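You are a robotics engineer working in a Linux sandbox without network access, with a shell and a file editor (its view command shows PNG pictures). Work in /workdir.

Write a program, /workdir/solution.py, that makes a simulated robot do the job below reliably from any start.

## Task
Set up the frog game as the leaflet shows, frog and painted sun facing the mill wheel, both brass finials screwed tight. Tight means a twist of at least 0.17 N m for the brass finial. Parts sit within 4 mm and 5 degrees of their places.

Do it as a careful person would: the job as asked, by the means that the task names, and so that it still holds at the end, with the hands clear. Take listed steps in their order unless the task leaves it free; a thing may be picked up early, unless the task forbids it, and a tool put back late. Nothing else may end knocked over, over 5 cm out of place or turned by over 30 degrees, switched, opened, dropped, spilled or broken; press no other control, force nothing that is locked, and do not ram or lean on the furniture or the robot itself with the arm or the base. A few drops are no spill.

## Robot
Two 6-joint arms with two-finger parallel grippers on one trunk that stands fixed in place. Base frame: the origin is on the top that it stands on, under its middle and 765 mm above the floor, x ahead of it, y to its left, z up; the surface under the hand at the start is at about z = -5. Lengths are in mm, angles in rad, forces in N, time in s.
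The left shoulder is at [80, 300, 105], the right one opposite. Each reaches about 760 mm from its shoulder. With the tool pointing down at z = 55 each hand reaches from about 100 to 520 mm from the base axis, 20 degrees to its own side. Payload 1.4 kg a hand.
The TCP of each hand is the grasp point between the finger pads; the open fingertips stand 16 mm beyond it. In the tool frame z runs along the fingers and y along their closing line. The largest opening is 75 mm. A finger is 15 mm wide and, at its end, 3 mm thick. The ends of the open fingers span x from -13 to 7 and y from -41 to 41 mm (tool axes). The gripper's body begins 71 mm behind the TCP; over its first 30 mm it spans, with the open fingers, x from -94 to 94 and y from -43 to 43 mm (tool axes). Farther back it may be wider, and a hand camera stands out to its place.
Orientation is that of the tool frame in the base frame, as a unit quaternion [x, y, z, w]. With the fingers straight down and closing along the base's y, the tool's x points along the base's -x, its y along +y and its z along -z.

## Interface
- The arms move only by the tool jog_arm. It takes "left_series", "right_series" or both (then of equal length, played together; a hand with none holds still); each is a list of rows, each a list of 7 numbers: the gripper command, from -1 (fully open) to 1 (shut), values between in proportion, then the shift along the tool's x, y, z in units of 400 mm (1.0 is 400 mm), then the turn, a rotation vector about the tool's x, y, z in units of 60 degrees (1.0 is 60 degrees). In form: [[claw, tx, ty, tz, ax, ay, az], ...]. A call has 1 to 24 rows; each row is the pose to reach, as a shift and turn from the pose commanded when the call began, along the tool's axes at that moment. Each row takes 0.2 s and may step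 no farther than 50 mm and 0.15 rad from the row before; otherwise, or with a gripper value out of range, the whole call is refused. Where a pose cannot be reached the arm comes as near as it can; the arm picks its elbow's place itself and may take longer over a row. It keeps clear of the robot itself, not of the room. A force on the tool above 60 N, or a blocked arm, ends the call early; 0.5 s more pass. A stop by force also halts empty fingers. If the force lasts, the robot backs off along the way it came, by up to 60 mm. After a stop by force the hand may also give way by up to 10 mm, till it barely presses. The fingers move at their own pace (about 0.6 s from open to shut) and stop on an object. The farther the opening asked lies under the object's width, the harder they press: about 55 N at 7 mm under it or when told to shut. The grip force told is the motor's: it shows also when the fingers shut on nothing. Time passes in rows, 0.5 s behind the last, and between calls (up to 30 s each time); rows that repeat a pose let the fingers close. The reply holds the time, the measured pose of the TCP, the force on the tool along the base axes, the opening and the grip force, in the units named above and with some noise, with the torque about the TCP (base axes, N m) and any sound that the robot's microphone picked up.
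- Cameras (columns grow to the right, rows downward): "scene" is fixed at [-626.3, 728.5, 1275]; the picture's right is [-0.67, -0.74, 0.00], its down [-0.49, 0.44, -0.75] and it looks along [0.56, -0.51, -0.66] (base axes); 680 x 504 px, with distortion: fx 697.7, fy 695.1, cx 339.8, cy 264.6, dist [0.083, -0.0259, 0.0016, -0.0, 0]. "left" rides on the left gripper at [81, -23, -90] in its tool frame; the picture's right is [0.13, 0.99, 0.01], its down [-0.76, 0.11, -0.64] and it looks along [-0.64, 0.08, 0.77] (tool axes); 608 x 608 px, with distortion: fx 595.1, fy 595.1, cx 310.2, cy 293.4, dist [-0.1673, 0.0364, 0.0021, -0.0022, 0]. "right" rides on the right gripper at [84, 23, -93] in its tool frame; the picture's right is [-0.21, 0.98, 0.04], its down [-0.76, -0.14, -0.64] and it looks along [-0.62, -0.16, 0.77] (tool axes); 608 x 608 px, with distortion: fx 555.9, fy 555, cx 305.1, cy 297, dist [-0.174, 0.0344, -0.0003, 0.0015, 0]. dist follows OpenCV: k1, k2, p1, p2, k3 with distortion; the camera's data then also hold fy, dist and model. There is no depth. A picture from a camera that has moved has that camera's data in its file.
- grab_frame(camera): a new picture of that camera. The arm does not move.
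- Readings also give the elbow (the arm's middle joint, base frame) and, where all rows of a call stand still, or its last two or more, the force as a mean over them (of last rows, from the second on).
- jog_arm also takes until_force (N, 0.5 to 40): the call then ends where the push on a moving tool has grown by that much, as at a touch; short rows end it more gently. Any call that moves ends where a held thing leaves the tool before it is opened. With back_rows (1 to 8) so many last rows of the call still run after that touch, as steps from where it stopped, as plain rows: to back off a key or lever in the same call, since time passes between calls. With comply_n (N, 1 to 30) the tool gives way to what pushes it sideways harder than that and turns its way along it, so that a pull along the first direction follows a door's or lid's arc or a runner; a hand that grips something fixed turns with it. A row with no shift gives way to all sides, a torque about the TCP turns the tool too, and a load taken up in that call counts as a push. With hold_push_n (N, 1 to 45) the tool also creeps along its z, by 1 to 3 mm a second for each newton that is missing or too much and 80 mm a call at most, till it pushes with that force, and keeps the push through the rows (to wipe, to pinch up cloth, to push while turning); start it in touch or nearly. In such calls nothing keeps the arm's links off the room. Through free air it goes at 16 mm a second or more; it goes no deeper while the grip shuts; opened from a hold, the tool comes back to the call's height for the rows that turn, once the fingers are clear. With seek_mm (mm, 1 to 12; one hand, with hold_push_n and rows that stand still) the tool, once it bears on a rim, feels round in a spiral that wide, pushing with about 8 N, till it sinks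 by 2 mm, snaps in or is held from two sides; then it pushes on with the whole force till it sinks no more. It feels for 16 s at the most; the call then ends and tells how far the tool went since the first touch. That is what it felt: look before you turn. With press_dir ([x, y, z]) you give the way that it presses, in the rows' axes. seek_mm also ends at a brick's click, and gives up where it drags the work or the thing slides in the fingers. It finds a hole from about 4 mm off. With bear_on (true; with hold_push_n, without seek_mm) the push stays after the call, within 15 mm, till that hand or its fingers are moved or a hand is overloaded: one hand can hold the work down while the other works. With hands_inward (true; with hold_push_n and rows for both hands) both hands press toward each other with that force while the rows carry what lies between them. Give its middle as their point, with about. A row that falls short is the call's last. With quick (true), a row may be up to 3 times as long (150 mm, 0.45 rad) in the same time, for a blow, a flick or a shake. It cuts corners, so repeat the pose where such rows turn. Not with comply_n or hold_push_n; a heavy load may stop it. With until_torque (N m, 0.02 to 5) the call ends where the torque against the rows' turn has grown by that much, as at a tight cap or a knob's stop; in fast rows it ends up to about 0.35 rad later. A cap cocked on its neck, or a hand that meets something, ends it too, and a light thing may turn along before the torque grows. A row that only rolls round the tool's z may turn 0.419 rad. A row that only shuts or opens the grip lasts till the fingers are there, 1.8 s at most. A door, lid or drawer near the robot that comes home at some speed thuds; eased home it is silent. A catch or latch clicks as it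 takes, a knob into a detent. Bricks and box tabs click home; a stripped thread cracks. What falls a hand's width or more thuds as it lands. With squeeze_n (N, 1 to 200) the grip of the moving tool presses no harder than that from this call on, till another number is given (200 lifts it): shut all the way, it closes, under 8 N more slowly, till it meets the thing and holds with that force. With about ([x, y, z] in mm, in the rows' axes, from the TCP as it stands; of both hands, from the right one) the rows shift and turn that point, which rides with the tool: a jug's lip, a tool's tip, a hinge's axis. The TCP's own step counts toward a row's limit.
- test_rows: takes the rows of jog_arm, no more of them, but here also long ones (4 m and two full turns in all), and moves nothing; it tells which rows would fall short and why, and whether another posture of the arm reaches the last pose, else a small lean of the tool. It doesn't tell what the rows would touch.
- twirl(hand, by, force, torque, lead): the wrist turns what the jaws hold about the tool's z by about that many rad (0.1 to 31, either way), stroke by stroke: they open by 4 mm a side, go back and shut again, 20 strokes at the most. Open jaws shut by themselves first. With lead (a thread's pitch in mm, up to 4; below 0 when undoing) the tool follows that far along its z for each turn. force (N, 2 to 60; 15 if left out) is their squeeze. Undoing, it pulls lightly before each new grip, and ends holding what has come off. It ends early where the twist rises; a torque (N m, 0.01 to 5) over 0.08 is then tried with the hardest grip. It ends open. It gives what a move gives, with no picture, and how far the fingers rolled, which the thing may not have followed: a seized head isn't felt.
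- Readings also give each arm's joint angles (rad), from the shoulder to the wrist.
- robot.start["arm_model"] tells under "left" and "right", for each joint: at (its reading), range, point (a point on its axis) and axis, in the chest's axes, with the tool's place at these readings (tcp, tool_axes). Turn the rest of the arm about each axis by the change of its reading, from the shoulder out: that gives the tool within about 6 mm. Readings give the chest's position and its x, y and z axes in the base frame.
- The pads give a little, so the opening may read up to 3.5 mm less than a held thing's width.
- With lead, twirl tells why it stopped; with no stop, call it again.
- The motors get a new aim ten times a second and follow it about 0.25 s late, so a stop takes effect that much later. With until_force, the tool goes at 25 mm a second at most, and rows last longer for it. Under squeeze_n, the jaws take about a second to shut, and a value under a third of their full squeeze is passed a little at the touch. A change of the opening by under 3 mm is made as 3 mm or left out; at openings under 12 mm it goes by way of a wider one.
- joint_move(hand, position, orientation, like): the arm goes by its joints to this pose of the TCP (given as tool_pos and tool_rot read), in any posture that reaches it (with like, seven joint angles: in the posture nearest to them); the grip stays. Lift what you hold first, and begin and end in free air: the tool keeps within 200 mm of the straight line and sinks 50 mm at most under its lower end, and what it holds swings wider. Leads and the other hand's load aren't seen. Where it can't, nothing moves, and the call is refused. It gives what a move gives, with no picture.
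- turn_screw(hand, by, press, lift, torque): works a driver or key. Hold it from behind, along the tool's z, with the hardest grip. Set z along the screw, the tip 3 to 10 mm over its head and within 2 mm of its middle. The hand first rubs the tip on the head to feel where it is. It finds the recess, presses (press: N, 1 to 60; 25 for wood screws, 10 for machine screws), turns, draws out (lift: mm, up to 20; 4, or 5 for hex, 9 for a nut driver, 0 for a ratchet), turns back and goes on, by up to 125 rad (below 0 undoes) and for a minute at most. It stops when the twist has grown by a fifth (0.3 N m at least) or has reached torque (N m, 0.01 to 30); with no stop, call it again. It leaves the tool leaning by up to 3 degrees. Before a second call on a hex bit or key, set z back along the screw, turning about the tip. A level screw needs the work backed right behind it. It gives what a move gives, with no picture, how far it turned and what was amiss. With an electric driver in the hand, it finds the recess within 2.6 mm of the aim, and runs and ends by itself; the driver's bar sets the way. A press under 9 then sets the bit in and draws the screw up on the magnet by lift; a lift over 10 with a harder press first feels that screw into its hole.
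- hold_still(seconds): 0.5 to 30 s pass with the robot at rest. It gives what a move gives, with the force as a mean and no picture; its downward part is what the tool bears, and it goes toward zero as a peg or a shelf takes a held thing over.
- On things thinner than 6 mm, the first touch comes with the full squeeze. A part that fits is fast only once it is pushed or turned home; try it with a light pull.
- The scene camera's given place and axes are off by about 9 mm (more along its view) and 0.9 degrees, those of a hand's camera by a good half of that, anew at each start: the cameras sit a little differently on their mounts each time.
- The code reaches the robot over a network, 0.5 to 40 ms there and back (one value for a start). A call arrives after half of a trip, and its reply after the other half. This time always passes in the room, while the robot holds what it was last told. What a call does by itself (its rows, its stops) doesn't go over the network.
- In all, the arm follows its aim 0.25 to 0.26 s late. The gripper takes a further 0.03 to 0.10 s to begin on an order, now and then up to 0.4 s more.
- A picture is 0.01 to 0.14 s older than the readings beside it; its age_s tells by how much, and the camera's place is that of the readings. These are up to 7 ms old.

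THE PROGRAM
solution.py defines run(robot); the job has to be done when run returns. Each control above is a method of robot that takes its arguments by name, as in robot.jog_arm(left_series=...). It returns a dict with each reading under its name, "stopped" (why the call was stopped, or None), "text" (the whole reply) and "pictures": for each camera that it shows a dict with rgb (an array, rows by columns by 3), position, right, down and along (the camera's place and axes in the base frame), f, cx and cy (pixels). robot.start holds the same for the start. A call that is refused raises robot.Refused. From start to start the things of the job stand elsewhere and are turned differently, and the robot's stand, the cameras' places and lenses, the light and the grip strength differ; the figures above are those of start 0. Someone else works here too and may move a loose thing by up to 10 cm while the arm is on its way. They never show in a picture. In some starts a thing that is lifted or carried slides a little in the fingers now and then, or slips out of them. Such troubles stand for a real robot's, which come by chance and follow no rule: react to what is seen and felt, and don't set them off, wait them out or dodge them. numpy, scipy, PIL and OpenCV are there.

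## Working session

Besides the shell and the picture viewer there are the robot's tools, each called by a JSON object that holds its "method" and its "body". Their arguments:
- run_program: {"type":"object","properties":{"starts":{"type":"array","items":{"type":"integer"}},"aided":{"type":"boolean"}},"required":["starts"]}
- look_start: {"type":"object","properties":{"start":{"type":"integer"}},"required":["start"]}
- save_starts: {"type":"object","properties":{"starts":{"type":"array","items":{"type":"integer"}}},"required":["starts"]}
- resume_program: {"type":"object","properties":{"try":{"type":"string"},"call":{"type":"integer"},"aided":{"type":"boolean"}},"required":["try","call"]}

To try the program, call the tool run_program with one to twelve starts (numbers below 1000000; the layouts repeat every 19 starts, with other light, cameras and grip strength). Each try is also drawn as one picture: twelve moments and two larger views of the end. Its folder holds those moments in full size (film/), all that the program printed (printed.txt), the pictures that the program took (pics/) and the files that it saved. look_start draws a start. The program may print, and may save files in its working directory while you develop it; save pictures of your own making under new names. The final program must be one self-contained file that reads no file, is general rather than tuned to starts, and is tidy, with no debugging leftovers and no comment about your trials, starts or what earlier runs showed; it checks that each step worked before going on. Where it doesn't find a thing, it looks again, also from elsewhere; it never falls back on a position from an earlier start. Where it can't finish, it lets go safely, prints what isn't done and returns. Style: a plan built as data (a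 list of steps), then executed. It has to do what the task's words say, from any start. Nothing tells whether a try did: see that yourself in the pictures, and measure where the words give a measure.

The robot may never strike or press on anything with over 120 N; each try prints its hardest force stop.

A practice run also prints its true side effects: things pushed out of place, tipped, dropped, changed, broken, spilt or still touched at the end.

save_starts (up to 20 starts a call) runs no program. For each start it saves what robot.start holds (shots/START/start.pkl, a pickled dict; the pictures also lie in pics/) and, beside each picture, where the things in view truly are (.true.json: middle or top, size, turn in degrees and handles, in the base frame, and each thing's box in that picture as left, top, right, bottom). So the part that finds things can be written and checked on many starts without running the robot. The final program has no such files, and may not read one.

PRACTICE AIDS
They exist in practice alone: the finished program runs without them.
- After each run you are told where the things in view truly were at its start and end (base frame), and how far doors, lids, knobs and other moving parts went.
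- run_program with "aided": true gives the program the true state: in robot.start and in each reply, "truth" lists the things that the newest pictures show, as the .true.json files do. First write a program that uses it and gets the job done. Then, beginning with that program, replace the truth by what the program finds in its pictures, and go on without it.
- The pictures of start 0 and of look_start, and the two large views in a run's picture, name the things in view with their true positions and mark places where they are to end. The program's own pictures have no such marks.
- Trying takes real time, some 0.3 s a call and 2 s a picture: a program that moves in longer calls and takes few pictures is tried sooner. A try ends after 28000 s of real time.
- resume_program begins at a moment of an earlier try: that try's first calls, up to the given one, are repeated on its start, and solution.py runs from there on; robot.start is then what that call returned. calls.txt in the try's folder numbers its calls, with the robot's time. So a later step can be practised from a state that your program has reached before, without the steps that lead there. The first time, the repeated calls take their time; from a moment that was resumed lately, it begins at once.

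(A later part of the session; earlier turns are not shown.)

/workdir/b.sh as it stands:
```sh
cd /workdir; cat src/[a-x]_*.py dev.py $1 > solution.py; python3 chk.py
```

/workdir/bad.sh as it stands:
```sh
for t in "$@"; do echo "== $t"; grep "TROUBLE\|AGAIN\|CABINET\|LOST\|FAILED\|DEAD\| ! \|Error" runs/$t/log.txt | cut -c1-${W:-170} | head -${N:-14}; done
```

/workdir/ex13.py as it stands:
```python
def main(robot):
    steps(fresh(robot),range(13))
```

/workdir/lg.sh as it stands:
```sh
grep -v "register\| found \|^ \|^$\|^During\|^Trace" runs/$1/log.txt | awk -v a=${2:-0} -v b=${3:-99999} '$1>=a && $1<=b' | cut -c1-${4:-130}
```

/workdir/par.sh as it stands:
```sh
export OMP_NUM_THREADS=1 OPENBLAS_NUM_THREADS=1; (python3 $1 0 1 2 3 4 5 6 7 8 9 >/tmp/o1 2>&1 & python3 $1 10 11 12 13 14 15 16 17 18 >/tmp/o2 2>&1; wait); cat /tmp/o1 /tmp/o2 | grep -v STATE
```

{"method": "resume_program", "body": {"try": "057_start118", "call": 1172, "aided": true}}

```text
start 118: the program ran to its end; ended at 2934 s after 309 calls; force stops 0; side effects: none; picture: runs/061_start118/film.png
truly, at the start (base frame, mm): frog game cabinet middle [377.0, -324.0, 31.0], turned -98.0 degrees; grooved post middle [222.0, -103.0, 79.0], turned -90.0 degrees; side fence middle [290.0, 18.0, 65.0], turned -90.0 degrees; mill fork middle [257.0, -498.0, 34.0], turned 171.0 degrees; arched bridge middle [52.0, -636.0, 25.0], turned -123.0 degrees; grooved post middle [362.0, -102.0, 79.0], turned 90.0 degrees; side fence middle [291.0, -42.0, 65.0], turned -90.0 degrees; mill fork middle [267.0, -561.0, 35.0], turned -108.0 degrees; arched bridge middle [272.0, -598.0, 17.0], turned 21.0 degrees; sun panel middle [290.0, 78.0, 78.0], turned -180.0 degrees; mill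 wheel middle [392.0, -625.0, 25.0], turned -133.0 degrees; brass frog middle [175.0, -441.0, 34.0], turned 10.0 degrees; brass finial middle [460.0, -547.0, 13.0], turned 83.0 degrees; brass finial middle [374.0, -709.0, 25.0], turned 55.0 degrees; crown capper middle [422.0, 381.0, 185.0], turned -8.0 degrees; frog board middle [253.0, -589.0, 17.0], turned -98.0 degrees
truly, at the end (base frame, mm): frog game cabinet middle [377.0, -324.0, 31.0], turned -98.0 degrees; grooved post middle [468.0, -464.0, 103.0], turned 171.0 degrees; side fence middle [415.0, -203.0, 104.0], turned -98.0 degrees; mill fork middle [289.0, -339.0, 73.0], turned -98.0 degrees; arched bridge middle [305.0, -233.0, 75.0], turned 82.0 degrees; grooved post middle [504.0, -216.0, 103.0], turned 82.0 degrees; side fence middle [380.0, -451.0, 104.0], turned -98.0 degrees; mill fork middle [297.0, -286.0, 73.0], turned -98.0 degrees; arched bridge middle [282.0, -391.0, 75.0], turned -98.0 degrees; sun panel middle [486.0, -340.0, 125.0], turned -98.0 degrees; mill wheel middle [294.0, -311.0, 86.0], turned 82.0 degrees; brass frog middle [374.0, -324.0, 82.0], turned -98.0 degrees; brass finial middle [504.0, -216.0, 178.0], turned 172.0 degrees; brass finial middle [468.0, -464.0, 178.0], turned 104.0 degrees; capper bell middle [420.0, 367.0, 265.0], slid to -0.0 (shut 0.0, open 20.0); crown capper middle [422.0, 381.0, 185.0], turned -8.0 degrees
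truly, parts that move: capper bell slides from 0 (shut) to 20 (open) mm: -0 at the start, -0 to -0 on the way, -0 at the end
review []
```

```bash
cd /workdir; for f in runs/*/log.txt; do grep -H "LOST.*slipped" $f | sed 's/runs.//; s/.log.txt:/ /; s/LOST the//; s/has slipped.*//' | tr '\n' ';'; done | fold -w 200; echo; for f in runs/0[3-6]*/log.txt; do echo $(grep -c "## step" $f); done | sort -n | uniq -c; sh lg.sh 061_start118 1172 1400 150 | grep -v "locate\|hover\|stroke" | head -40
```

```text
043_start30 583  panel ;043_start30 617  panel ;043_start32 218  fork ;043_start38 917  finial ;047_start53 470  bridge ;050_start64 399  bridge ;050_start64 499  bridge ;051_start90 419  wheel ;051_s
tart92 428  bridge ;053_start87 307  fork ;057_start118 1172  finial ;061_start118 1211  finial ;
     30 0
     12 1
      6 2
      5 3
      3 4
      9 5
      7 6
      4 7
      2 8
      2 9
      2 10
      1 12
     41 13
1192 survey 7 521 [38.0 0.0 0.0 0.0]
1192 ## step 12 finial
1201  examine finial 0.66 461.14 (1.10 0.02) 1.69
1201  move None 11.31 3.15 the left finial, screwed tight
1204  take finial 30 0.73 124.48 [-0.3 -0.2 -1.1]
1206   shut 27.80 [0.5 -0.6 -3.2]
1207   lift 0 [-1.5 0.3 -7.5]
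1209   lift 0.50 [-1.9 -0.3 -4.6]
1210   weight 1.63 27.80
1211 ! stopped in row 4 (right hand): the held thing left the tool; the commanded pose is now the []
1211 LOST the finial has slipped out of the fingers
1233 survey 7 842 [45.0 0.0 0.0 0.0]
1241  examine finial 0.49 509.09 (1.00 0.04) 1.45
1241  move None 4.68 0 the left finial, screwed tight
1245  take finial 32 0.56 165.99 [0.5 0.1 -0.5]
1247   shut 31.70 [-0.1 1.0 -0.4]
1248   lift 0 [-2.6 1.7 -5.9]
1249   weight 1.53 31.70
1253   set down [0.2 2.1 0.6]
1265  examine finial 0.52 507.31 (0.64 0.05) 0.89
1265  move 33 1.12 0 the left finial, screwed tight
1268  take finial 25 0.45 165.27 [0.3 -1.4 -0.3]
1270   shut 25.00 [0.0 0.7 -0.7]
1271   lift 0 [-0.4 2.5 -3.2]
1272   weight 1.11 25.00
1272 ## held
1280   cabinet (2.62 0.00) (0.89 0.00) [6.0 6.0]
1281     mark right 0.82 155.99 [0.9 0.3 -0.0]
1289     mark right 0.83 182.33 [1.2 1.2 0.2]
1292     mark right 0.82 171.00 [1.0 0.4 0.3]
1297     mark right 0.80 167.20 [1.0 0.4 0.4]
1300     mark right 0.82 185.96 [1.2 0.8 -0.2]
1305   dip [0.7 -0.8 -1.8]
1312   cabinet (0.11 0.00) [2.5]
1322  examine finial 0.56 490.26 (1.28 0.36) 1.89
1349   tighten 3 0.35
1350   tighten 5 0.29
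1375   tighten 3 0.45
1376   tighten 5 0.44
```

```bash
cd /workdir && sh b.sh ex13.py && sh par.sh t8.py 2>&1 | cut -c1-200 | head -22
```

```text
ATTR? min 1379
ATTR? min 1014
ATTR? clip 1380
0 n29 n23 7s
1 fro525:[44 20/20 p1.2 2.0] n29 n17 7s
2 pan545:[6 35/55 p1.2 5.5]x0 g9 n19 n15 6s
3 n29 n31 12s
4 bri371:V[11 0/0 4.8]V[58 30/60 1.8][16 10/10 1.0] n30 n31 20s
5 pan561:[6 55/60 p1.2 4.4]x0 g4 n29 n19 6s
6 whe490:[31 38/36 p1.2 2.6] n29 n27 8s
7 n23 n17 7s
8 whe521:[31 22/20 p1.2 1.9] bri365:[58 29/70 p1.2 4.2] pan547:[6 30/50 p1.2 5.5]x0 g8 n23 n17 7s
9 whe603:[36 31/33 p1.2 4.9][31 7/20 0.6] bri423:[58 30/60 p1.8 4.0] n25 n25 7s
222
10 fro228:[44 2/0 p1.2 2.2] bri394:V[58 30/60 2.2][16 10/10 0.8] n31 n25 9s
11 whe528:[31 14/22 p0.5 2.0] n29 n21 6s
12 fro557:[44 20/20 p1.2 4.1][44 10/10 0.6] n25 n25 6s
13 n26 n27 6s
14 fro186:[55 32/30 7.2][44 54/40 p1.8 3.3] bri421:V[58 30/30 4.9]V[58 30/60 1.9][16 10/10 0.9] n31 n31 20s
15 n27 n29 6s
16 whe537:[31 16/22 p1.2 3.2] n25 n17 5s
17 pan542:[6 25/43 p1.2 4.7]x0 g6 n29 n27 7s
18 whe490:[31 11/20 p0.5 2.5] bri350:[58 30/60 p1.8 4.1] n23 n21 7s
222
```

{"method": "run_program", "body": {"starts": [123,124,126,127,128,129,130,131,132], "aided": true}}

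```text
start 123: the program ran to its end; ended at 2569 s after 1296 calls; force stops 0; side effects: none; picture: runs/062_start123/film.png
truly, at the start (base frame, mm): frog game cabinet middle [440.0, -316.0, 22.0], turned -93.0 degrees; grooved post middle [297.0, -83.0, 69.0], turned 86.0 degrees; side fence middle [374.0, 32.0, 55.0], turned -94.0 degrees; mill fork middle [357.0, -503.0, 26.0], turned -93.0 degrees; arched bridge middle [207.0, -724.0, 15.0], turned 170.0 degrees; grooved post middle [437.0, -92.0, 69.0], turned 86.0 degrees; side fence middle [370.0, -28.0, 55.0], turned -93.0 degrees; mill fork middle [326.0, -566.0, 25.0], turned -103.0 degrees; arched bridge middle [327.0, -615.0, 8.0], turned 135.0 degrees; sun panel middle [378.0, 92.0, 68.0], turned 176.0 degrees; mill wheel middle [530.0, -647.0, 6.0], turned -76.0 degrees; brass frog middle [222.0, -379.0, 12.0], turned -64.0 degrees; brass finial middle [503.0, -500.0, 16.0], turned 80.0 degrees; brass finial middle [456.0, -587.0, 16.0], turned -157.0 degrees; crown capper middle [416.0, 391.0, 176.0], turned -3.0 degrees; capper bell middle [416.0, 376.0, 256.0], slid to -0.0 (shut 0.0, open 20.0)
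truly, at the end (base frame, mm): frog game cabinet middle [441.0, -316.0, 22.0], turned -92.0 degrees; grooved post middle [546.0, -446.0, 93.0], turned 88.0 degrees; side fence middle [467.0, -192.0, 94.0], turned -92.0 degrees; mill fork middle [355.0, -339.0, 64.0], turned -92.0 degrees; arched bridge middle [359.0, -232.0, 65.0], turned -92.0 degrees; grooved post middle [556.0, -196.0, 93.0], turned 88.0 degrees; side fence middle [456.0, -442.0, 94.0], turned -92.0 degrees; mill fork middle [357.0, -285.0, 64.0], turned -92.0 degrees; arched bridge middle [353.0, -392.0, 65.0], turned 88.0 degrees; sun panel middle [551.0, -321.0, 115.0], turned -92.0 degrees; mill wheel middle [357.0, -313.0, 76.0], turned 88.0 degrees; brass frog middle [438.0, -316.0, 72.0], turned -93.0 degrees; brass finial middle [546.0, -446.0, 169.0], turned 37.0 degrees; brass finial middle [556.0, -196.0, 169.0], turned 158.0 degrees; capper bell middle [416.0, 376.0, 256.0], slid to -0.0 (shut 0.0, open 20.0); crown capper middle [416.0, 391.0, 176.0], turned -3.0 degrees
truly, parts that move: capper bell slides from 0 (shut) to 20 (open) mm: -0 at the start, -0 to -0 on the way, -0 at the end; capper lever turns from -80 (shut) to 20 (open) degrees: -80 at the start, -80 to -80 on the way, -80 at the end
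review []

start 124: the program ran to its end; ended at 2689 s after 1319 calls; force stops 0; side effects: none; picture: runs/062_start124/film.png
truly, at the start (base frame, mm): frog game cabinet middle [404.0, -251.0, 30.0], turned -94.0 degrees; grooved post middle [273.0, -46.0, 78.0], turned -91.0 degrees; side fence middle [344.0, 73.0, 64.0], turned -91.0 degrees; mill fork middle [315.0, -435.0, 34.0], turned -86.0 degrees; arched bridge middle [121.0, -635.0, 24.0], turned 140.0 degrees; grooved post middle [413.0, -48.0, 78.0], turned -176.0 degrees; side fence middle [343.0, 13.0, 64.0], turned -91.0 degrees; mill fork middle [311.0, -495.0, 34.0], turned -94.0 degrees; arched bridge middle [251.0, -641.0, 16.0], turned 138.0 degrees; sun panel middle [345.0, 133.0, 77.0], turned -1.0 degrees; mill wheel middle [302.0, -552.0, 24.0], turned -94.0 degrees; brass frog middle [248.0, -422.0, 42.0], turned 112.0 degrees; brass finial middle [403.0, -590.0, 24.0], turned 21.0 degrees; crown capper middle [402.0, 456.0, 184.0], turned -4.0 degrees; unsealed sauce bottle middle [552.0, 213.0, 106.0], turned -37.0 degrees; frog board middle [299.0, -524.0, 16.0], turned -94.0 degrees
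truly, at the end (base frame, mm): frog game cabinet middle [404.0, -251.0, 30.0], turned -94.0 degrees; grooved post middle [505.0, -384.0, 102.0], turned 176.0 degrees; side fence middle [434.0, -128.0, 103.0], turned -94.0 degrees; mill fork middle [318.0, -272.0, 72.0], turned -94.0 degrees; arched bridge middle [326.0, -165.0, 74.0], turned -95.0 degrees; grooved post middle [523.0, -135.0, 102.0], turned 174.0 degrees; side fence middle [416.0, -378.0, 103.0], turned -94.0 degrees; mill fork middle [322.0, -218.0, 72.0], turned -94.0 degrees; arched bridge middle [313.0, -325.0, 74.0], turned -95.0 degrees; sun panel middle [514.0, -260.0, 124.0], turned -94.0 degrees; mill wheel middle [320.0, -244.0, 85.0], turned -94.0 degrees; brass frog middle [402.0, -251.0, 81.0], turned -94.0 degrees; brass finial middle [523.0, -135.0, 177.0], turned 46.0 degrees; brass finial middle [505.0, -384.0, 177.0], turned -46.0 degrees; frog board middle [301.0, -527.0, 16.0], turned -94.0 degrees; fence board middle [352.0, 38.0, 19.0], turned -89.0 degrees
truly, parts that move: capper bell slides from 0 (shut) to 20 (open) mm: -0 at the start, -0 to -0 on the way, -0 at the end; capper lever turns from -80 (shut) to 20 (open) degrees: -80 at the start, -80 to -80 on the way, -80 at the end
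review []

start 126: the program ran to its end; ended at 2337 s after 1177 calls; force stops 0; side effects: none; picture: runs/062_start126/film.png
truly, at the start (base frame, mm): frog game cabinet middle [440.0, -259.0, 26.0], turned -86.0 degrees; grooved post middle [250.0, -71.0, 74.0], turned 95.0 degrees; side fence middle [309.0, 54.0, 60.0], turned -85.0 degrees; mill fork middle [359.0, -475.0, 29.0], turned 84.0 degrees; arched bridge middle [260.0, -692.0, 20.0], turned -148.0 degrees; grooved post middle [389.0, -60.0, 74.0], turned 96.0 degrees; side fence middle [314.0, -6.0, 60.0], turned -85.0 degrees; mill fork middle [385.0, -494.0, 29.0], turned -91.0 degrees; arched bridge middle [363.0, -623.0, 29.0], turned -164.0 degrees; sun panel middle [305.0, 114.0, 73.0], turned 5.0 degrees; mill wheel middle [255.0, -399.0, 11.0], turned -112.0 degrees; brass frog middle [507.0, -641.0, 38.0], turned 98.0 degrees; brass finial middle [436.0, -485.0, 20.0], turned 54.0 degrees; brass finial middle [531.0, -473.0, 20.0], turned -120.0 degrees; unsealed sauce bottle middle [504.0, 283.0, 103.0], turned 15.0 degrees; frog board middle [373.0, -544.0, 12.0], turned -86.0 degrees
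truly, at the end (base frame, mm): frog game cabinet middle [440.0, -259.0, 26.0], turned -86.0 degrees; grooved post middle [558.0, -377.0, 98.0], turned 3.0 degrees; side fence middle [453.0, -132.0, 99.0], turned -86.0 degrees; mill fork middle [357.0, -291.0, 68.0], turned 94.0 degrees; arched bridge middle [350.0, -185.0, 70.0], turned 94.0 degrees; grooved post middle [542.0, -127.0, 98.0], turned 93.0 degrees; side fence middle [469.0, -382.0, 99.0], turned -86.0 degrees; mill fork middle [354.0, -237.0, 68.0], turned -87.0 degrees; arched bridge middle [360.0, -344.0, 70.0], turned 93.0 degrees; sun panel middle [549.0, -252.0, 120.0], turned -86.0 degrees; mill wheel middle [356.0, -266.0, 81.0], turned 93.0 degrees; brass frog middle [437.0, -259.0, 77.0], turned -87.0 degrees; brass finial middle [558.0, -377.0, 174.0], turned 32.0 degrees; brass finial middle [542.0, -127.0, 174.0], turned -130.0 degrees; crown capper middle [340.0, 441.0, 180.0], turned 4.0 degrees; frog board middle [373.0, -544.0, 12.0], turned -86.0 degrees
truly, parts that move: capper bell slides from 0 (shut) to 20 (open) mm: -0 at the start, -0 to -0 on the way, -0 at the end
review []

start 127: the program ran to its end; ended at 2366 s after 1222 calls; force stops 0; side effects: none; picture: runs/062_start127/film.png
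truly, at the start (base frame, mm): frog game cabinet middle [437.0, -263.0, 23.0], turned -87.0 degrees; grooved post middle [264.0, -73.0, 70.0], turned -75.0 degrees; side fence middle [310.0, 58.0, 56.0], turned -79.0 degrees; mill fork middle [370.0, -463.0, 27.0], turned -88.0 degrees; arched bridge middle [173.0, -671.0, 16.0], turned 112.0 degrees; grooved post middle [401.0, -47.0, 70.0], turned 6.0 degrees; side fence middle [321.0, -1.0, 56.0], turned -79.0 degrees; mill fork middle [372.0, -523.0, 27.0], turned -88.0 degrees; arched bridge middle [420.0, -647.0, 9.0], turned 46.0 degrees; sun panel middle [299.0, 117.0, 69.0], turned -169.0 degrees; mill wheel middle [505.0, -637.0, 17.0], turned -16.0 degrees; brass frog middle [234.0, -441.0, 34.0], turned -80.0 degrees; brass finial middle [445.0, -491.0, 17.0], turned 147.0 degrees; brass finial middle [382.0, -580.0, 17.0], turned 41.0 degrees; crown capper middle [351.0, 432.0, 177.0], turned 2.0 degrees; unsealed sauce bottle middle [579.0, 223.0, 99.0], turned -14.0 degrees
truly, at the end (base frame, mm): frog game cabinet middle [437.0, -263.0, 23.0], turned -87.0 degrees; grooved post middle [552.0, -383.0, 94.0], turned -88.0 degrees; side fence middle [452.0, -137.0, 95.0], turned -87.0 degrees; mill fork middle [353.0, -294.0, 65.0], turned -87.0 degrees; arched bridge middle [355.0, -346.0, 66.0], turned 92.0 degrees; grooved post middle [541.0, -133.0, 94.0], turned 2.0 degrees; side fence middle [463.0, -387.0, 95.0], turned -87.0 degrees; mill fork middle [351.0, -239.0, 65.0], turned -87.0 degrees; arched bridge middle [348.0, -186.0, 66.0], turned 92.0 degrees; sun panel middle [547.0, -259.0, 116.0], turned -87.0 degrees; mill wheel middle [353.0, -266.0, 78.0], turned 93.0 degrees;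 brass frog middle [434.0, -263.0, 73.0], turned -88.0 degrees; brass finial middle [541.0, -133.0, 170.0], turned 124.0 degrees; brass finial middle [552.0, -383.0, 170.0], turned 48.0 degrees; crown capper middle [351.0, 432.0, 177.0], turned 2.0 degrees; frog board middle [364.0, -553.0, 8.0], turned -88.0 degrees
truly, parts that move: capper bell slides from 0 (shut) to 20 (open) mm: -0 at the start, -0 to -0 on the way, -0 at the end
review []

start 128: the program ran to its end; ended at 2529 s after 1272 calls; force stops 0; side effects: none; picture: runs/062_start128/film.png
truly, at the start (base frame, mm): frog game cabinet middle [357.0, -353.0, 30.0], turned -102.0 degrees; grooved post middle [247.0, -134.0, 77.0], turned 164.0 degrees; side fence middle [341.0, -32.0, 63.0], turned -102.0 degrees; mill fork middle [243.0, -522.0, 34.0], turned -102.0 degrees; arched bridge middle [17.0, -670.0, 13.0], turned -35.0 degrees; grooved post middle [384.0, -164.0, 77.0], turned 165.0 degrees; side fence middle [328.0, -90.0, 63.0], turned -102.0 degrees; mill fork middle [254.0, -563.0, 33.0], turned 67.0 degrees; arched bridge middle [148.0, -713.0, 16.0], turned 145.0 degrees; sun panel middle [354.0, 27.0, 76.0], turned -12.0 degrees; mill wheel middle [281.0, -623.0, 24.0], turned -154.0 degrees; brass frog middle [-12.0, -483.0, 20.0], turned 170.0 degrees; brass finial middle [381.0, -557.0, 24.0], turned -134.0 degrees; brass finial middle [275.0, -690.0, 24.0], turned -53.0 degrees; crown capper middle [456.0, 348.0, 184.0], turned -12.0 degrees; unsealed sauce bottle middle [555.0, 118.0, 106.0], turned 29.0 degrees
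truly, at the end (base frame, mm): frog game cabinet middle [357.0, -353.0, 30.0], turned -102.0 degrees; grooved post middle [438.0, -499.0, 101.0], turned 77.0 degrees; side fence middle [405.0, -235.0, 102.0], turned -102.0 degrees; mill fork middle [269.0, -361.0, 72.0], turned -102.0 degrees; arched bridge middle [292.0, -256.0, 73.0], turned 78.0 degrees; grooved post middle [492.0, -254.0, 101.0], turned 167.0 degrees; side fence middle [351.0, -479.0, 102.0], turned -102.0 degrees; mill fork middle [280.0, -308.0, 72.0], turned 78.0 degrees; arched bridge middle [257.0, -412.0, 73.0], turned -102.0 degrees; sun panel middle [465.0, -377.0, 123.0], turned -102.0 degrees; mill wheel middle [275.0, -333.0, 84.0], turned 78.0 degrees; brass frog middle [354.0, -352.0, 80.0], turned -102.0 degrees; brass finial middle [438.0, -499.0, 177.0], turned -175.0 degrees; brass finial middle [492.0, -254.0, 177.0], turned 41.0 degrees; capper bell middle [452.0, 333.0, 264.0], slid to -0.0 (shut 0.0, open 20.0); crown capper middle [456.0, 348.0, 184.0], turned -12.0 degrees
truly, parts that move: capper bell slides from 0 (shut) to 20 (open) mm: -0 at the start, -0 to -0 on the way, -0 at the end; capper lever turns from -80 (shut) to 20 (open) degrees: -80 at the start, -80 to -80 on the way, -80 at the end
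review []

start 129: the program ran to its end; ended at 2505 s after 1241 calls; force stops 0; side effects: none; picture: runs/062_start129/film.png
truly, at the start (base frame, mm): frog game cabinet middle [449.0, -294.0, 23.0], turned -86.0 degrees; grooved post middle [257.0, -77.0, 70.0], turned 94.0 degrees; side fence middle [318.0, 47.0, 56.0], turned -86.0 degrees; mill fork middle [386.0, -488.0, 27.0], turned -86.0 degrees; arched bridge middle [248.0, -648.0, 25.0], turned -73.0 degrees; grooved post middle [396.0, -68.0, 70.0], turned 94.0 degrees; side fence middle [322.0, -12.0, 56.0], turned -86.0 degrees; mill fork middle [390.0, -548.0, 27.0], turned -86.0 degrees; arched bridge middle [530.0, -506.0, 9.0], turned -105.0 degrees; sun panel middle [315.0, 107.0, 69.0], turned -176.0 degrees; mill wheel middle [470.0, -636.0, 16.0], turned 103.0 degrees; brass frog middle [321.0, -516.0, 34.0], turned 107.0 degrees; brass finial middle [268.0, -433.0, 8.0], turned 63.0 degrees; brass finial middle [444.0, -465.0, 17.0], turned 36.0 degrees; unsealed sauce bottle middle [522.0, 270.0, 99.0], turned -40.0 degrees; crown capper middle [351.0, 407.0, 177.0], turned 4.0 degrees
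truly, at the end (base frame, mm): frog game cabinet middle [449.0, -294.0, 23.0], turned -87.0 degrees; grooved post middle [567.0, -412.0, 94.0], turned 2.0 degrees; side fence middle [462.0, -168.0, 95.0], turned -86.0 degrees; mill fork middle [366.0, -326.0, 65.0], turned -86.0 degrees; arched bridge middle [369.0, -379.0, 66.0], turned -87.0 degrees; grooved post middle [551.0, -162.0, 94.0], turned 93.0 degrees; side fence middle [477.0, -417.0, 95.0], turned -86.0 degrees; mill fork middle [363.0, -272.0, 65.0], turned -86.0 degrees; arched bridge middle [360.0, -219.0, 66.0], turned 94.0 degrees; sun panel middle [559.0, -288.0, 116.0], turned -86.0 degrees; mill wheel middle [364.0, -297.0, 77.0], turned -86.0 degrees; brass frog middle [446.0, -294.0, 73.0], turned -87.0 degrees; brass finial middle [567.0, -412.0, 170.0], turned 36.0 degrees; brass finial middle [551.0, -162.0, 170.0], turned -14.0 degrees; crown capper middle [351.0, 407.0, 177.0], turned 4.0 degrees; fence board middle [321.0, 17.0, 11.0], turned -86.0 degrees
truly, parts that move: capper bell slides from 0 (shut) to 20 (open) mm: -0 at the start, -0 to -0 on the way, -0 at the end; capper lever turns from -80 (shut) to 20 (open) degrees: -80 at the start, -80 to -80 on the way, -80 at the end
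review []

start 130: the program ran to its end; ended at 2532 s after 1294 calls; force stops 0; side effects: none; picture: runs/062_start130/film.png
truly, at the start (base frame, mm): frog game cabinet middle [445.0, -173.0, 21.0], turned -86.0 degrees; grooved post middle [316.0, 16.0, 69.0], turned 5.0 degrees; side fence middle [366.0, 145.0, 55.0], turned -81.0 degrees; mill fork middle [393.0, -386.0, 25.0], turned -87.0 degrees; arched bridge middle [219.0, -554.0, 5.0], turned -174.0 degrees; grooved post middle [454.0, 37.0, 69.0], turned -77.0 degrees; side fence middle [375.0, 86.0, 55.0], turned -81.0 degrees; mill fork middle [396.0, -446.0, 25.0], turned 93.0 degrees; arched bridge middle [320.0, -409.0, 17.0], turned -60.0 degrees; sun panel middle [358.0, 205.0, 68.0], turned -171.0 degrees; mill wheel middle [537.0, -530.0, 15.0], turned 113.0 degrees; brass frog middle [225.0, -385.0, 33.0], turned -158.0 degrees; brass finial middle [565.0, -454.0, 11.0], turned -5.0 degrees; brass finial middle [455.0, -430.0, 15.0], turned -24.0 degrees; unsealed sauce bottle middle [514.0, 344.0, 97.0], turned 21.0 degrees; fence board middle [371.0, 116.0, 10.0], turned -81.0 degrees
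truly, at the end (base frame, mm): frog game cabinet middle [445.0, -173.0, 21.0], turned -86.0 degrees; grooved post middle [563.0, -290.0, 93.0], turned 3.0 degrees; side fence middle [457.0, -46.0, 94.0], turned -86.0 degrees; mill fork middle [362.0, -205.0, 63.0], turned -86.0 degrees; arched bridge middle [355.0, -98.0, 65.0], turned 94.0 degrees; grooved post middle [547.0, -41.0, 93.0], turned -87.0 degrees; side fence middle [474.0, -296.0, 94.0], turned -86.0 degrees; mill fork middle [359.0, -151.0, 63.0], turned 94.0 degrees; arched bridge middle [365.0, -258.0, 65.0], turned 94.0 degrees; sun panel middle [555.0, -166.0, 115.0], turned -86.0 degrees; mill wheel middle [360.0, -178.0, 76.0], turned 94.0 degrees; brass frog middle [442.0, -173.0, 72.0], turned -87.0 degrees; brass finial middle [547.0, -41.0, 168.0], turned 29.0 degrees; brass finial middle [563.0, -290.0, 168.0], turned -52.0 degrees; frog board middle [387.0, -476.0, 7.0], turned -87.0 degrees; unsealed sauce bottle middle [514.0, 344.0, 97.0], turned 21.0 degrees
truly, parts that move: capper bell slides from 0 (shut) to 20 (open) mm: -0 at the start, -0 to -0 on the way, -0 at the end
review []

start 131: the program ran to its end; ended at 2544 s after 1227 calls; force stops 0; side effects: none; picture: runs/062_start131/film.png
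truly, at the start (base frame, mm): frog game cabinet middle [427.0, -287.0, 26.0], turned -93.0 degrees; grooved post middle [275.0, -32.0, 73.0], turned -12.0 degrees; side fence middle [369.0, 71.0, 59.0], turned -102.0 degrees; mill fork middle [349.0, -467.0, 30.0], turned -103.0 degrees; arched bridge middle [155.0, -639.0, 9.0], turned -115.0 degrees; grooved post middle [412.0, -62.0, 73.0], turned 78.0 degrees; side fence middle [356.0, 12.0, 59.0], turned -102.0 degrees; mill fork middle [335.0, -504.0, 29.0], turned -74.0 degrees; arched bridge middle [483.0, -533.0, 12.0], turned -154.0 degrees; sun panel middle [382.0, 129.0, 72.0], turned -12.0 degrees; mill wheel middle [417.0, -649.0, 20.0], turned -164.0 degrees; brass frog middle [225.0, -431.0, 37.0], turned 175.0 degrees; brass finial middle [422.0, -486.0, 20.0], turned -129.0 degrees; brass finial middle [377.0, -545.0, 20.0], turned 16.0 degrees; crown capper middle [426.0, 425.0, 180.0], turned -4.0 degrees; frog board middle [334.0, -556.0, 11.0], turned -94.0 degrees
truly, at the end (base frame, mm): frog game cabinet middle [427.0, -287.0, 26.0], turned -93.0 degrees; grooved post middle [531.0, -417.0, 97.0], turned -94.0 degrees; side fence middle [454.0, -163.0, 98.0], turned -92.0 degrees; mill fork middle [341.0, -310.0, 68.0], turned -93.0 degrees; arched bridge middle [339.0, -363.0, 69.0], turned 87.0 degrees; grooved post middle [543.0, -167.0, 97.0], turned 86.0 degrees; side fence middle [442.0, -413.0, 98.0], turned -92.0 degrees; mill fork middle [344.0, -256.0, 68.0], turned -93.0 degrees; arched bridge middle [346.0, -203.0, 69.0], turned 87.0 degrees; sun panel middle [537.0, -293.0, 119.0], turned -93.0 degrees; mill wheel middle [343.0, -282.0, 81.0], turned 87.0 degrees;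 brass frog middle [425.0, -287.0, 76.0], turned -93.0 degrees; brass finial middle [543.0, -167.0, 173.0], turned -171.0 degrees; brass finial middle [531.0, -417.0, 173.0], turned 5.0 degrees; frog board middle [334.0, -556.0, 11.0], turned -94.0 degrees
truly, parts that move: capper bell slides from 0 (shut) to 20 (open) mm: -0 at the start, -0 to -0 on the way, -0 at the end
review []

start 132: the program ran to its end; ended at 2696 s after 1366 calls; force stops 0; side effects: none; picture: runs/062_start132/film.png
truly, at the start (base frame, mm): frog game cabinet middle [455.0, -252.0, 30.0], turned -85.0 degrees; grooved post middle [268.0, -50.0, 77.0], turned -85.0 degrees; side fence middle [327.0, 76.0, 63.0], turned -85.0 degrees; mill fork middle [429.0, -445.0, 33.0], turned 81.0 degrees; arched bridge middle [223.0, -605.0, 13.0], turned 172.0 degrees; grooved post middle [408.0, -37.0, 77.0], turned 95.0 degrees; side fence middle [332.0, 16.0, 63.0], turned -85.0 degrees; mill fork middle [408.0, -519.0, 34.0], turned -85.0 degrees; arched bridge middle [347.0, -549.0, 16.0], turned -4.0 degrees; sun panel middle [322.0, 136.0, 76.0], turned -175.0 degrees; mill wheel middle [400.0, -646.0, 24.0], turned 69.0 degrees; brass frog middle [566.0, -575.0, 41.0], turned 5.0 degrees; brass finial middle [350.0, -471.0, 24.0], turned 3.0 degrees; brass finial middle [294.0, -442.0, 24.0], turned 154.0 degrees; unsealed sauce bottle middle [533.0, 349.0, 106.0], turned 20.0 degrees; crown capper middle [342.0, 447.0, 184.0], turned 5.0 degrees
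truly, at the end (base frame, mm): frog game cabinet middle [456.0, -251.0, 30.0], turned -85.0 degrees; grooved post middle [576.0, -367.0, 101.0], turned -85.0 degrees; side fence middle [466.0, -125.0, 102.0], turned -85.0 degrees; mill fork middle [374.0, -286.0, 72.0], turned 95.0 degrees; arched bridge middle [365.0, -179.0, 73.0], turned 95.0 degrees; grooved post middle [555.0, -118.0, 101.0], turned 94.0 degrees; side fence middle [487.0, -374.0, 102.0], turned -85.0 degrees; mill fork middle [369.0, -232.0, 72.0], turned -85.0 degrees; arched bridge middle [378.0, -338.0, 73.0], turned -85.0 degrees; sun panel middle [565.0, -243.0, 123.0], turned -85.0 degrees; mill wheel middle [372.0, -260.0, 85.0], turned -85.0 degrees; brass frog middle [453.0, -252.0, 80.0], turned -85.0 degrees; brass finial middle [555.0, -118.0, 177.0], turned -7.0 degrees; brass finial middle [576.0, -367.0, 177.0], turned 130.0 degrees; frog board middle [400.0, -550.0, 15.0], turned -86.0 degrees; unsealed sauce bottle middle [533.0, 349.0, 106.0], turned 20.0 degrees
truly, parts that move: capper bell slides from 0 (shut) to 20 (open) mm: -0 at the start, -0 to -0 on the way, -0 at the end; capper lever turns from -80 (shut) to 20 (open) degrees: -80 at the start, -80 to -80 on the way, -80 at the end
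review []
```

```bash
cd /workdir; W=130 N=8 sh bad.sh $(ls runs | grep ^062); for t in $(ls runs | grep ^062); do echo $t dips $(grep -c " dip " runs/$t/log.txt) shaken $(grep -c shaken runs/$t/log.txt) tight $(grep tighten runs/$t/log.txt | awk '$4>2.2{printf "%s@%s ",$4,$3}') erect $(grep "erect\| slid " runs/$t/log.txt | cut -d' ' -f4- | tr '\n' ' '); done
```

```text
== 062_start123
236 TROUBLE the fingers missed the frog
254 TROUBLE the fingers missed the frog
1078 LOST the finial is not where it was
== 062_start124
362 TROUBLE the fingers missed the bridge
399 TROUBLE the fingers missed the bridge
414 TROUBLE the fingers missed the bridge
== 062_start126
== 062_start127
== 062_start128
199 AGAIN the frog has slid in the fingers
678 ! stopped in row 11 (right hand): the held thing left the tool; the commanded pose is now th []
== 062_start129
410 LOST the bridge is not where it was
1064 AGAIN the finial has slid in the fingers
== 062_start130
448 AGAIN the bridge has slid in the fingers
450 AGAIN the bridge sits too far askew in the fingers
450 AGAIN the bridge sits too far askew in the fingers
450 AGAIN the bridge sits too far askew in the fingers
450 TROUBLE the bridge sits too far askew in the fingers
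== 062_start131
636 ! stopped in row 12 (right hand): the held thing left the tool; the commanded pose is now th []
== 062_start132
505 AGAIN the bridge is not to be seen in the fingers
514 AGAIN the bridge has slid in the fingers
516 AGAIN the bridge sits too far askew in the fingers
516 AGAIN the bridge sits too far askew in the fingers
516 TROUBLE the bridge sits too far askew in the fingers
530 LOST the bridge is not where it was
062_start123 dips 15 shaken 0 tight 2.93@7 2.74@7 erect erect 38.00 0.00 [0.7 1.9 3.0] slid 0.00 [-28.1 2.7 95.8]
062_start124 dips 16 shaken 0 tight 2.79@5 2.84@7 erect erect 42.00 0.00 [0.3 1.0 2.3] slid 0.00 [-28.4 3.1 94.7]
062_start126 dips 15 shaken 0 tight 2.44@5 2.37@5 erect erect 34.00 20.20 [-1.0 -0.8 -0.6] slid 17.30 [-4.7 -0.5 7.5]
062_start127 dips 15 shaken 0 tight 2.99@5 2.69@5 erect erect 34.00 18.50 [-0.6 -0.6 -1.1] slid 15.80 [-3.0 -1.3 6.7]
062_start128 dips 16 shaken 0 tight 2.54@5 2.65@5 erect frog has slid in the fingers erect 31.00 15.30 [0.4 2.0 1.1] slid 0.00 [-1.4 1.3 83.5]
062_start129 dips 15 shaken 1 tight 2.32@17 2.37@13 erect erect 33.00 0.00 [1.7 1.4 6.0] slid 0.00 [-26.6 1.4 98.9] finial has slid in the fingers
062_start130 dips 15 shaken 2 tight 2.28@11 2.50@5 erect bridge has slid in the fingers erect 35.00 0.00 [0.8 0.9 4.2] slid 0.00 [-27.5 -1.2 97.2]
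062_start131 dips 15 shaken 0 tight 2.55@9 2.31@9 erect erect 37.00 19.70 [0.8 0.7 -0.6] slid 0.00 [0.2 1.9 81.2]
062_start132 dips 15 shaken 0 tight 3.21@7 2.50@5 erect bridge has slid in the fingers erect 41.00 0.00 [1.0 -0.0 5.7] slid 0.00 [-27.2 -2.9 98.8]
```

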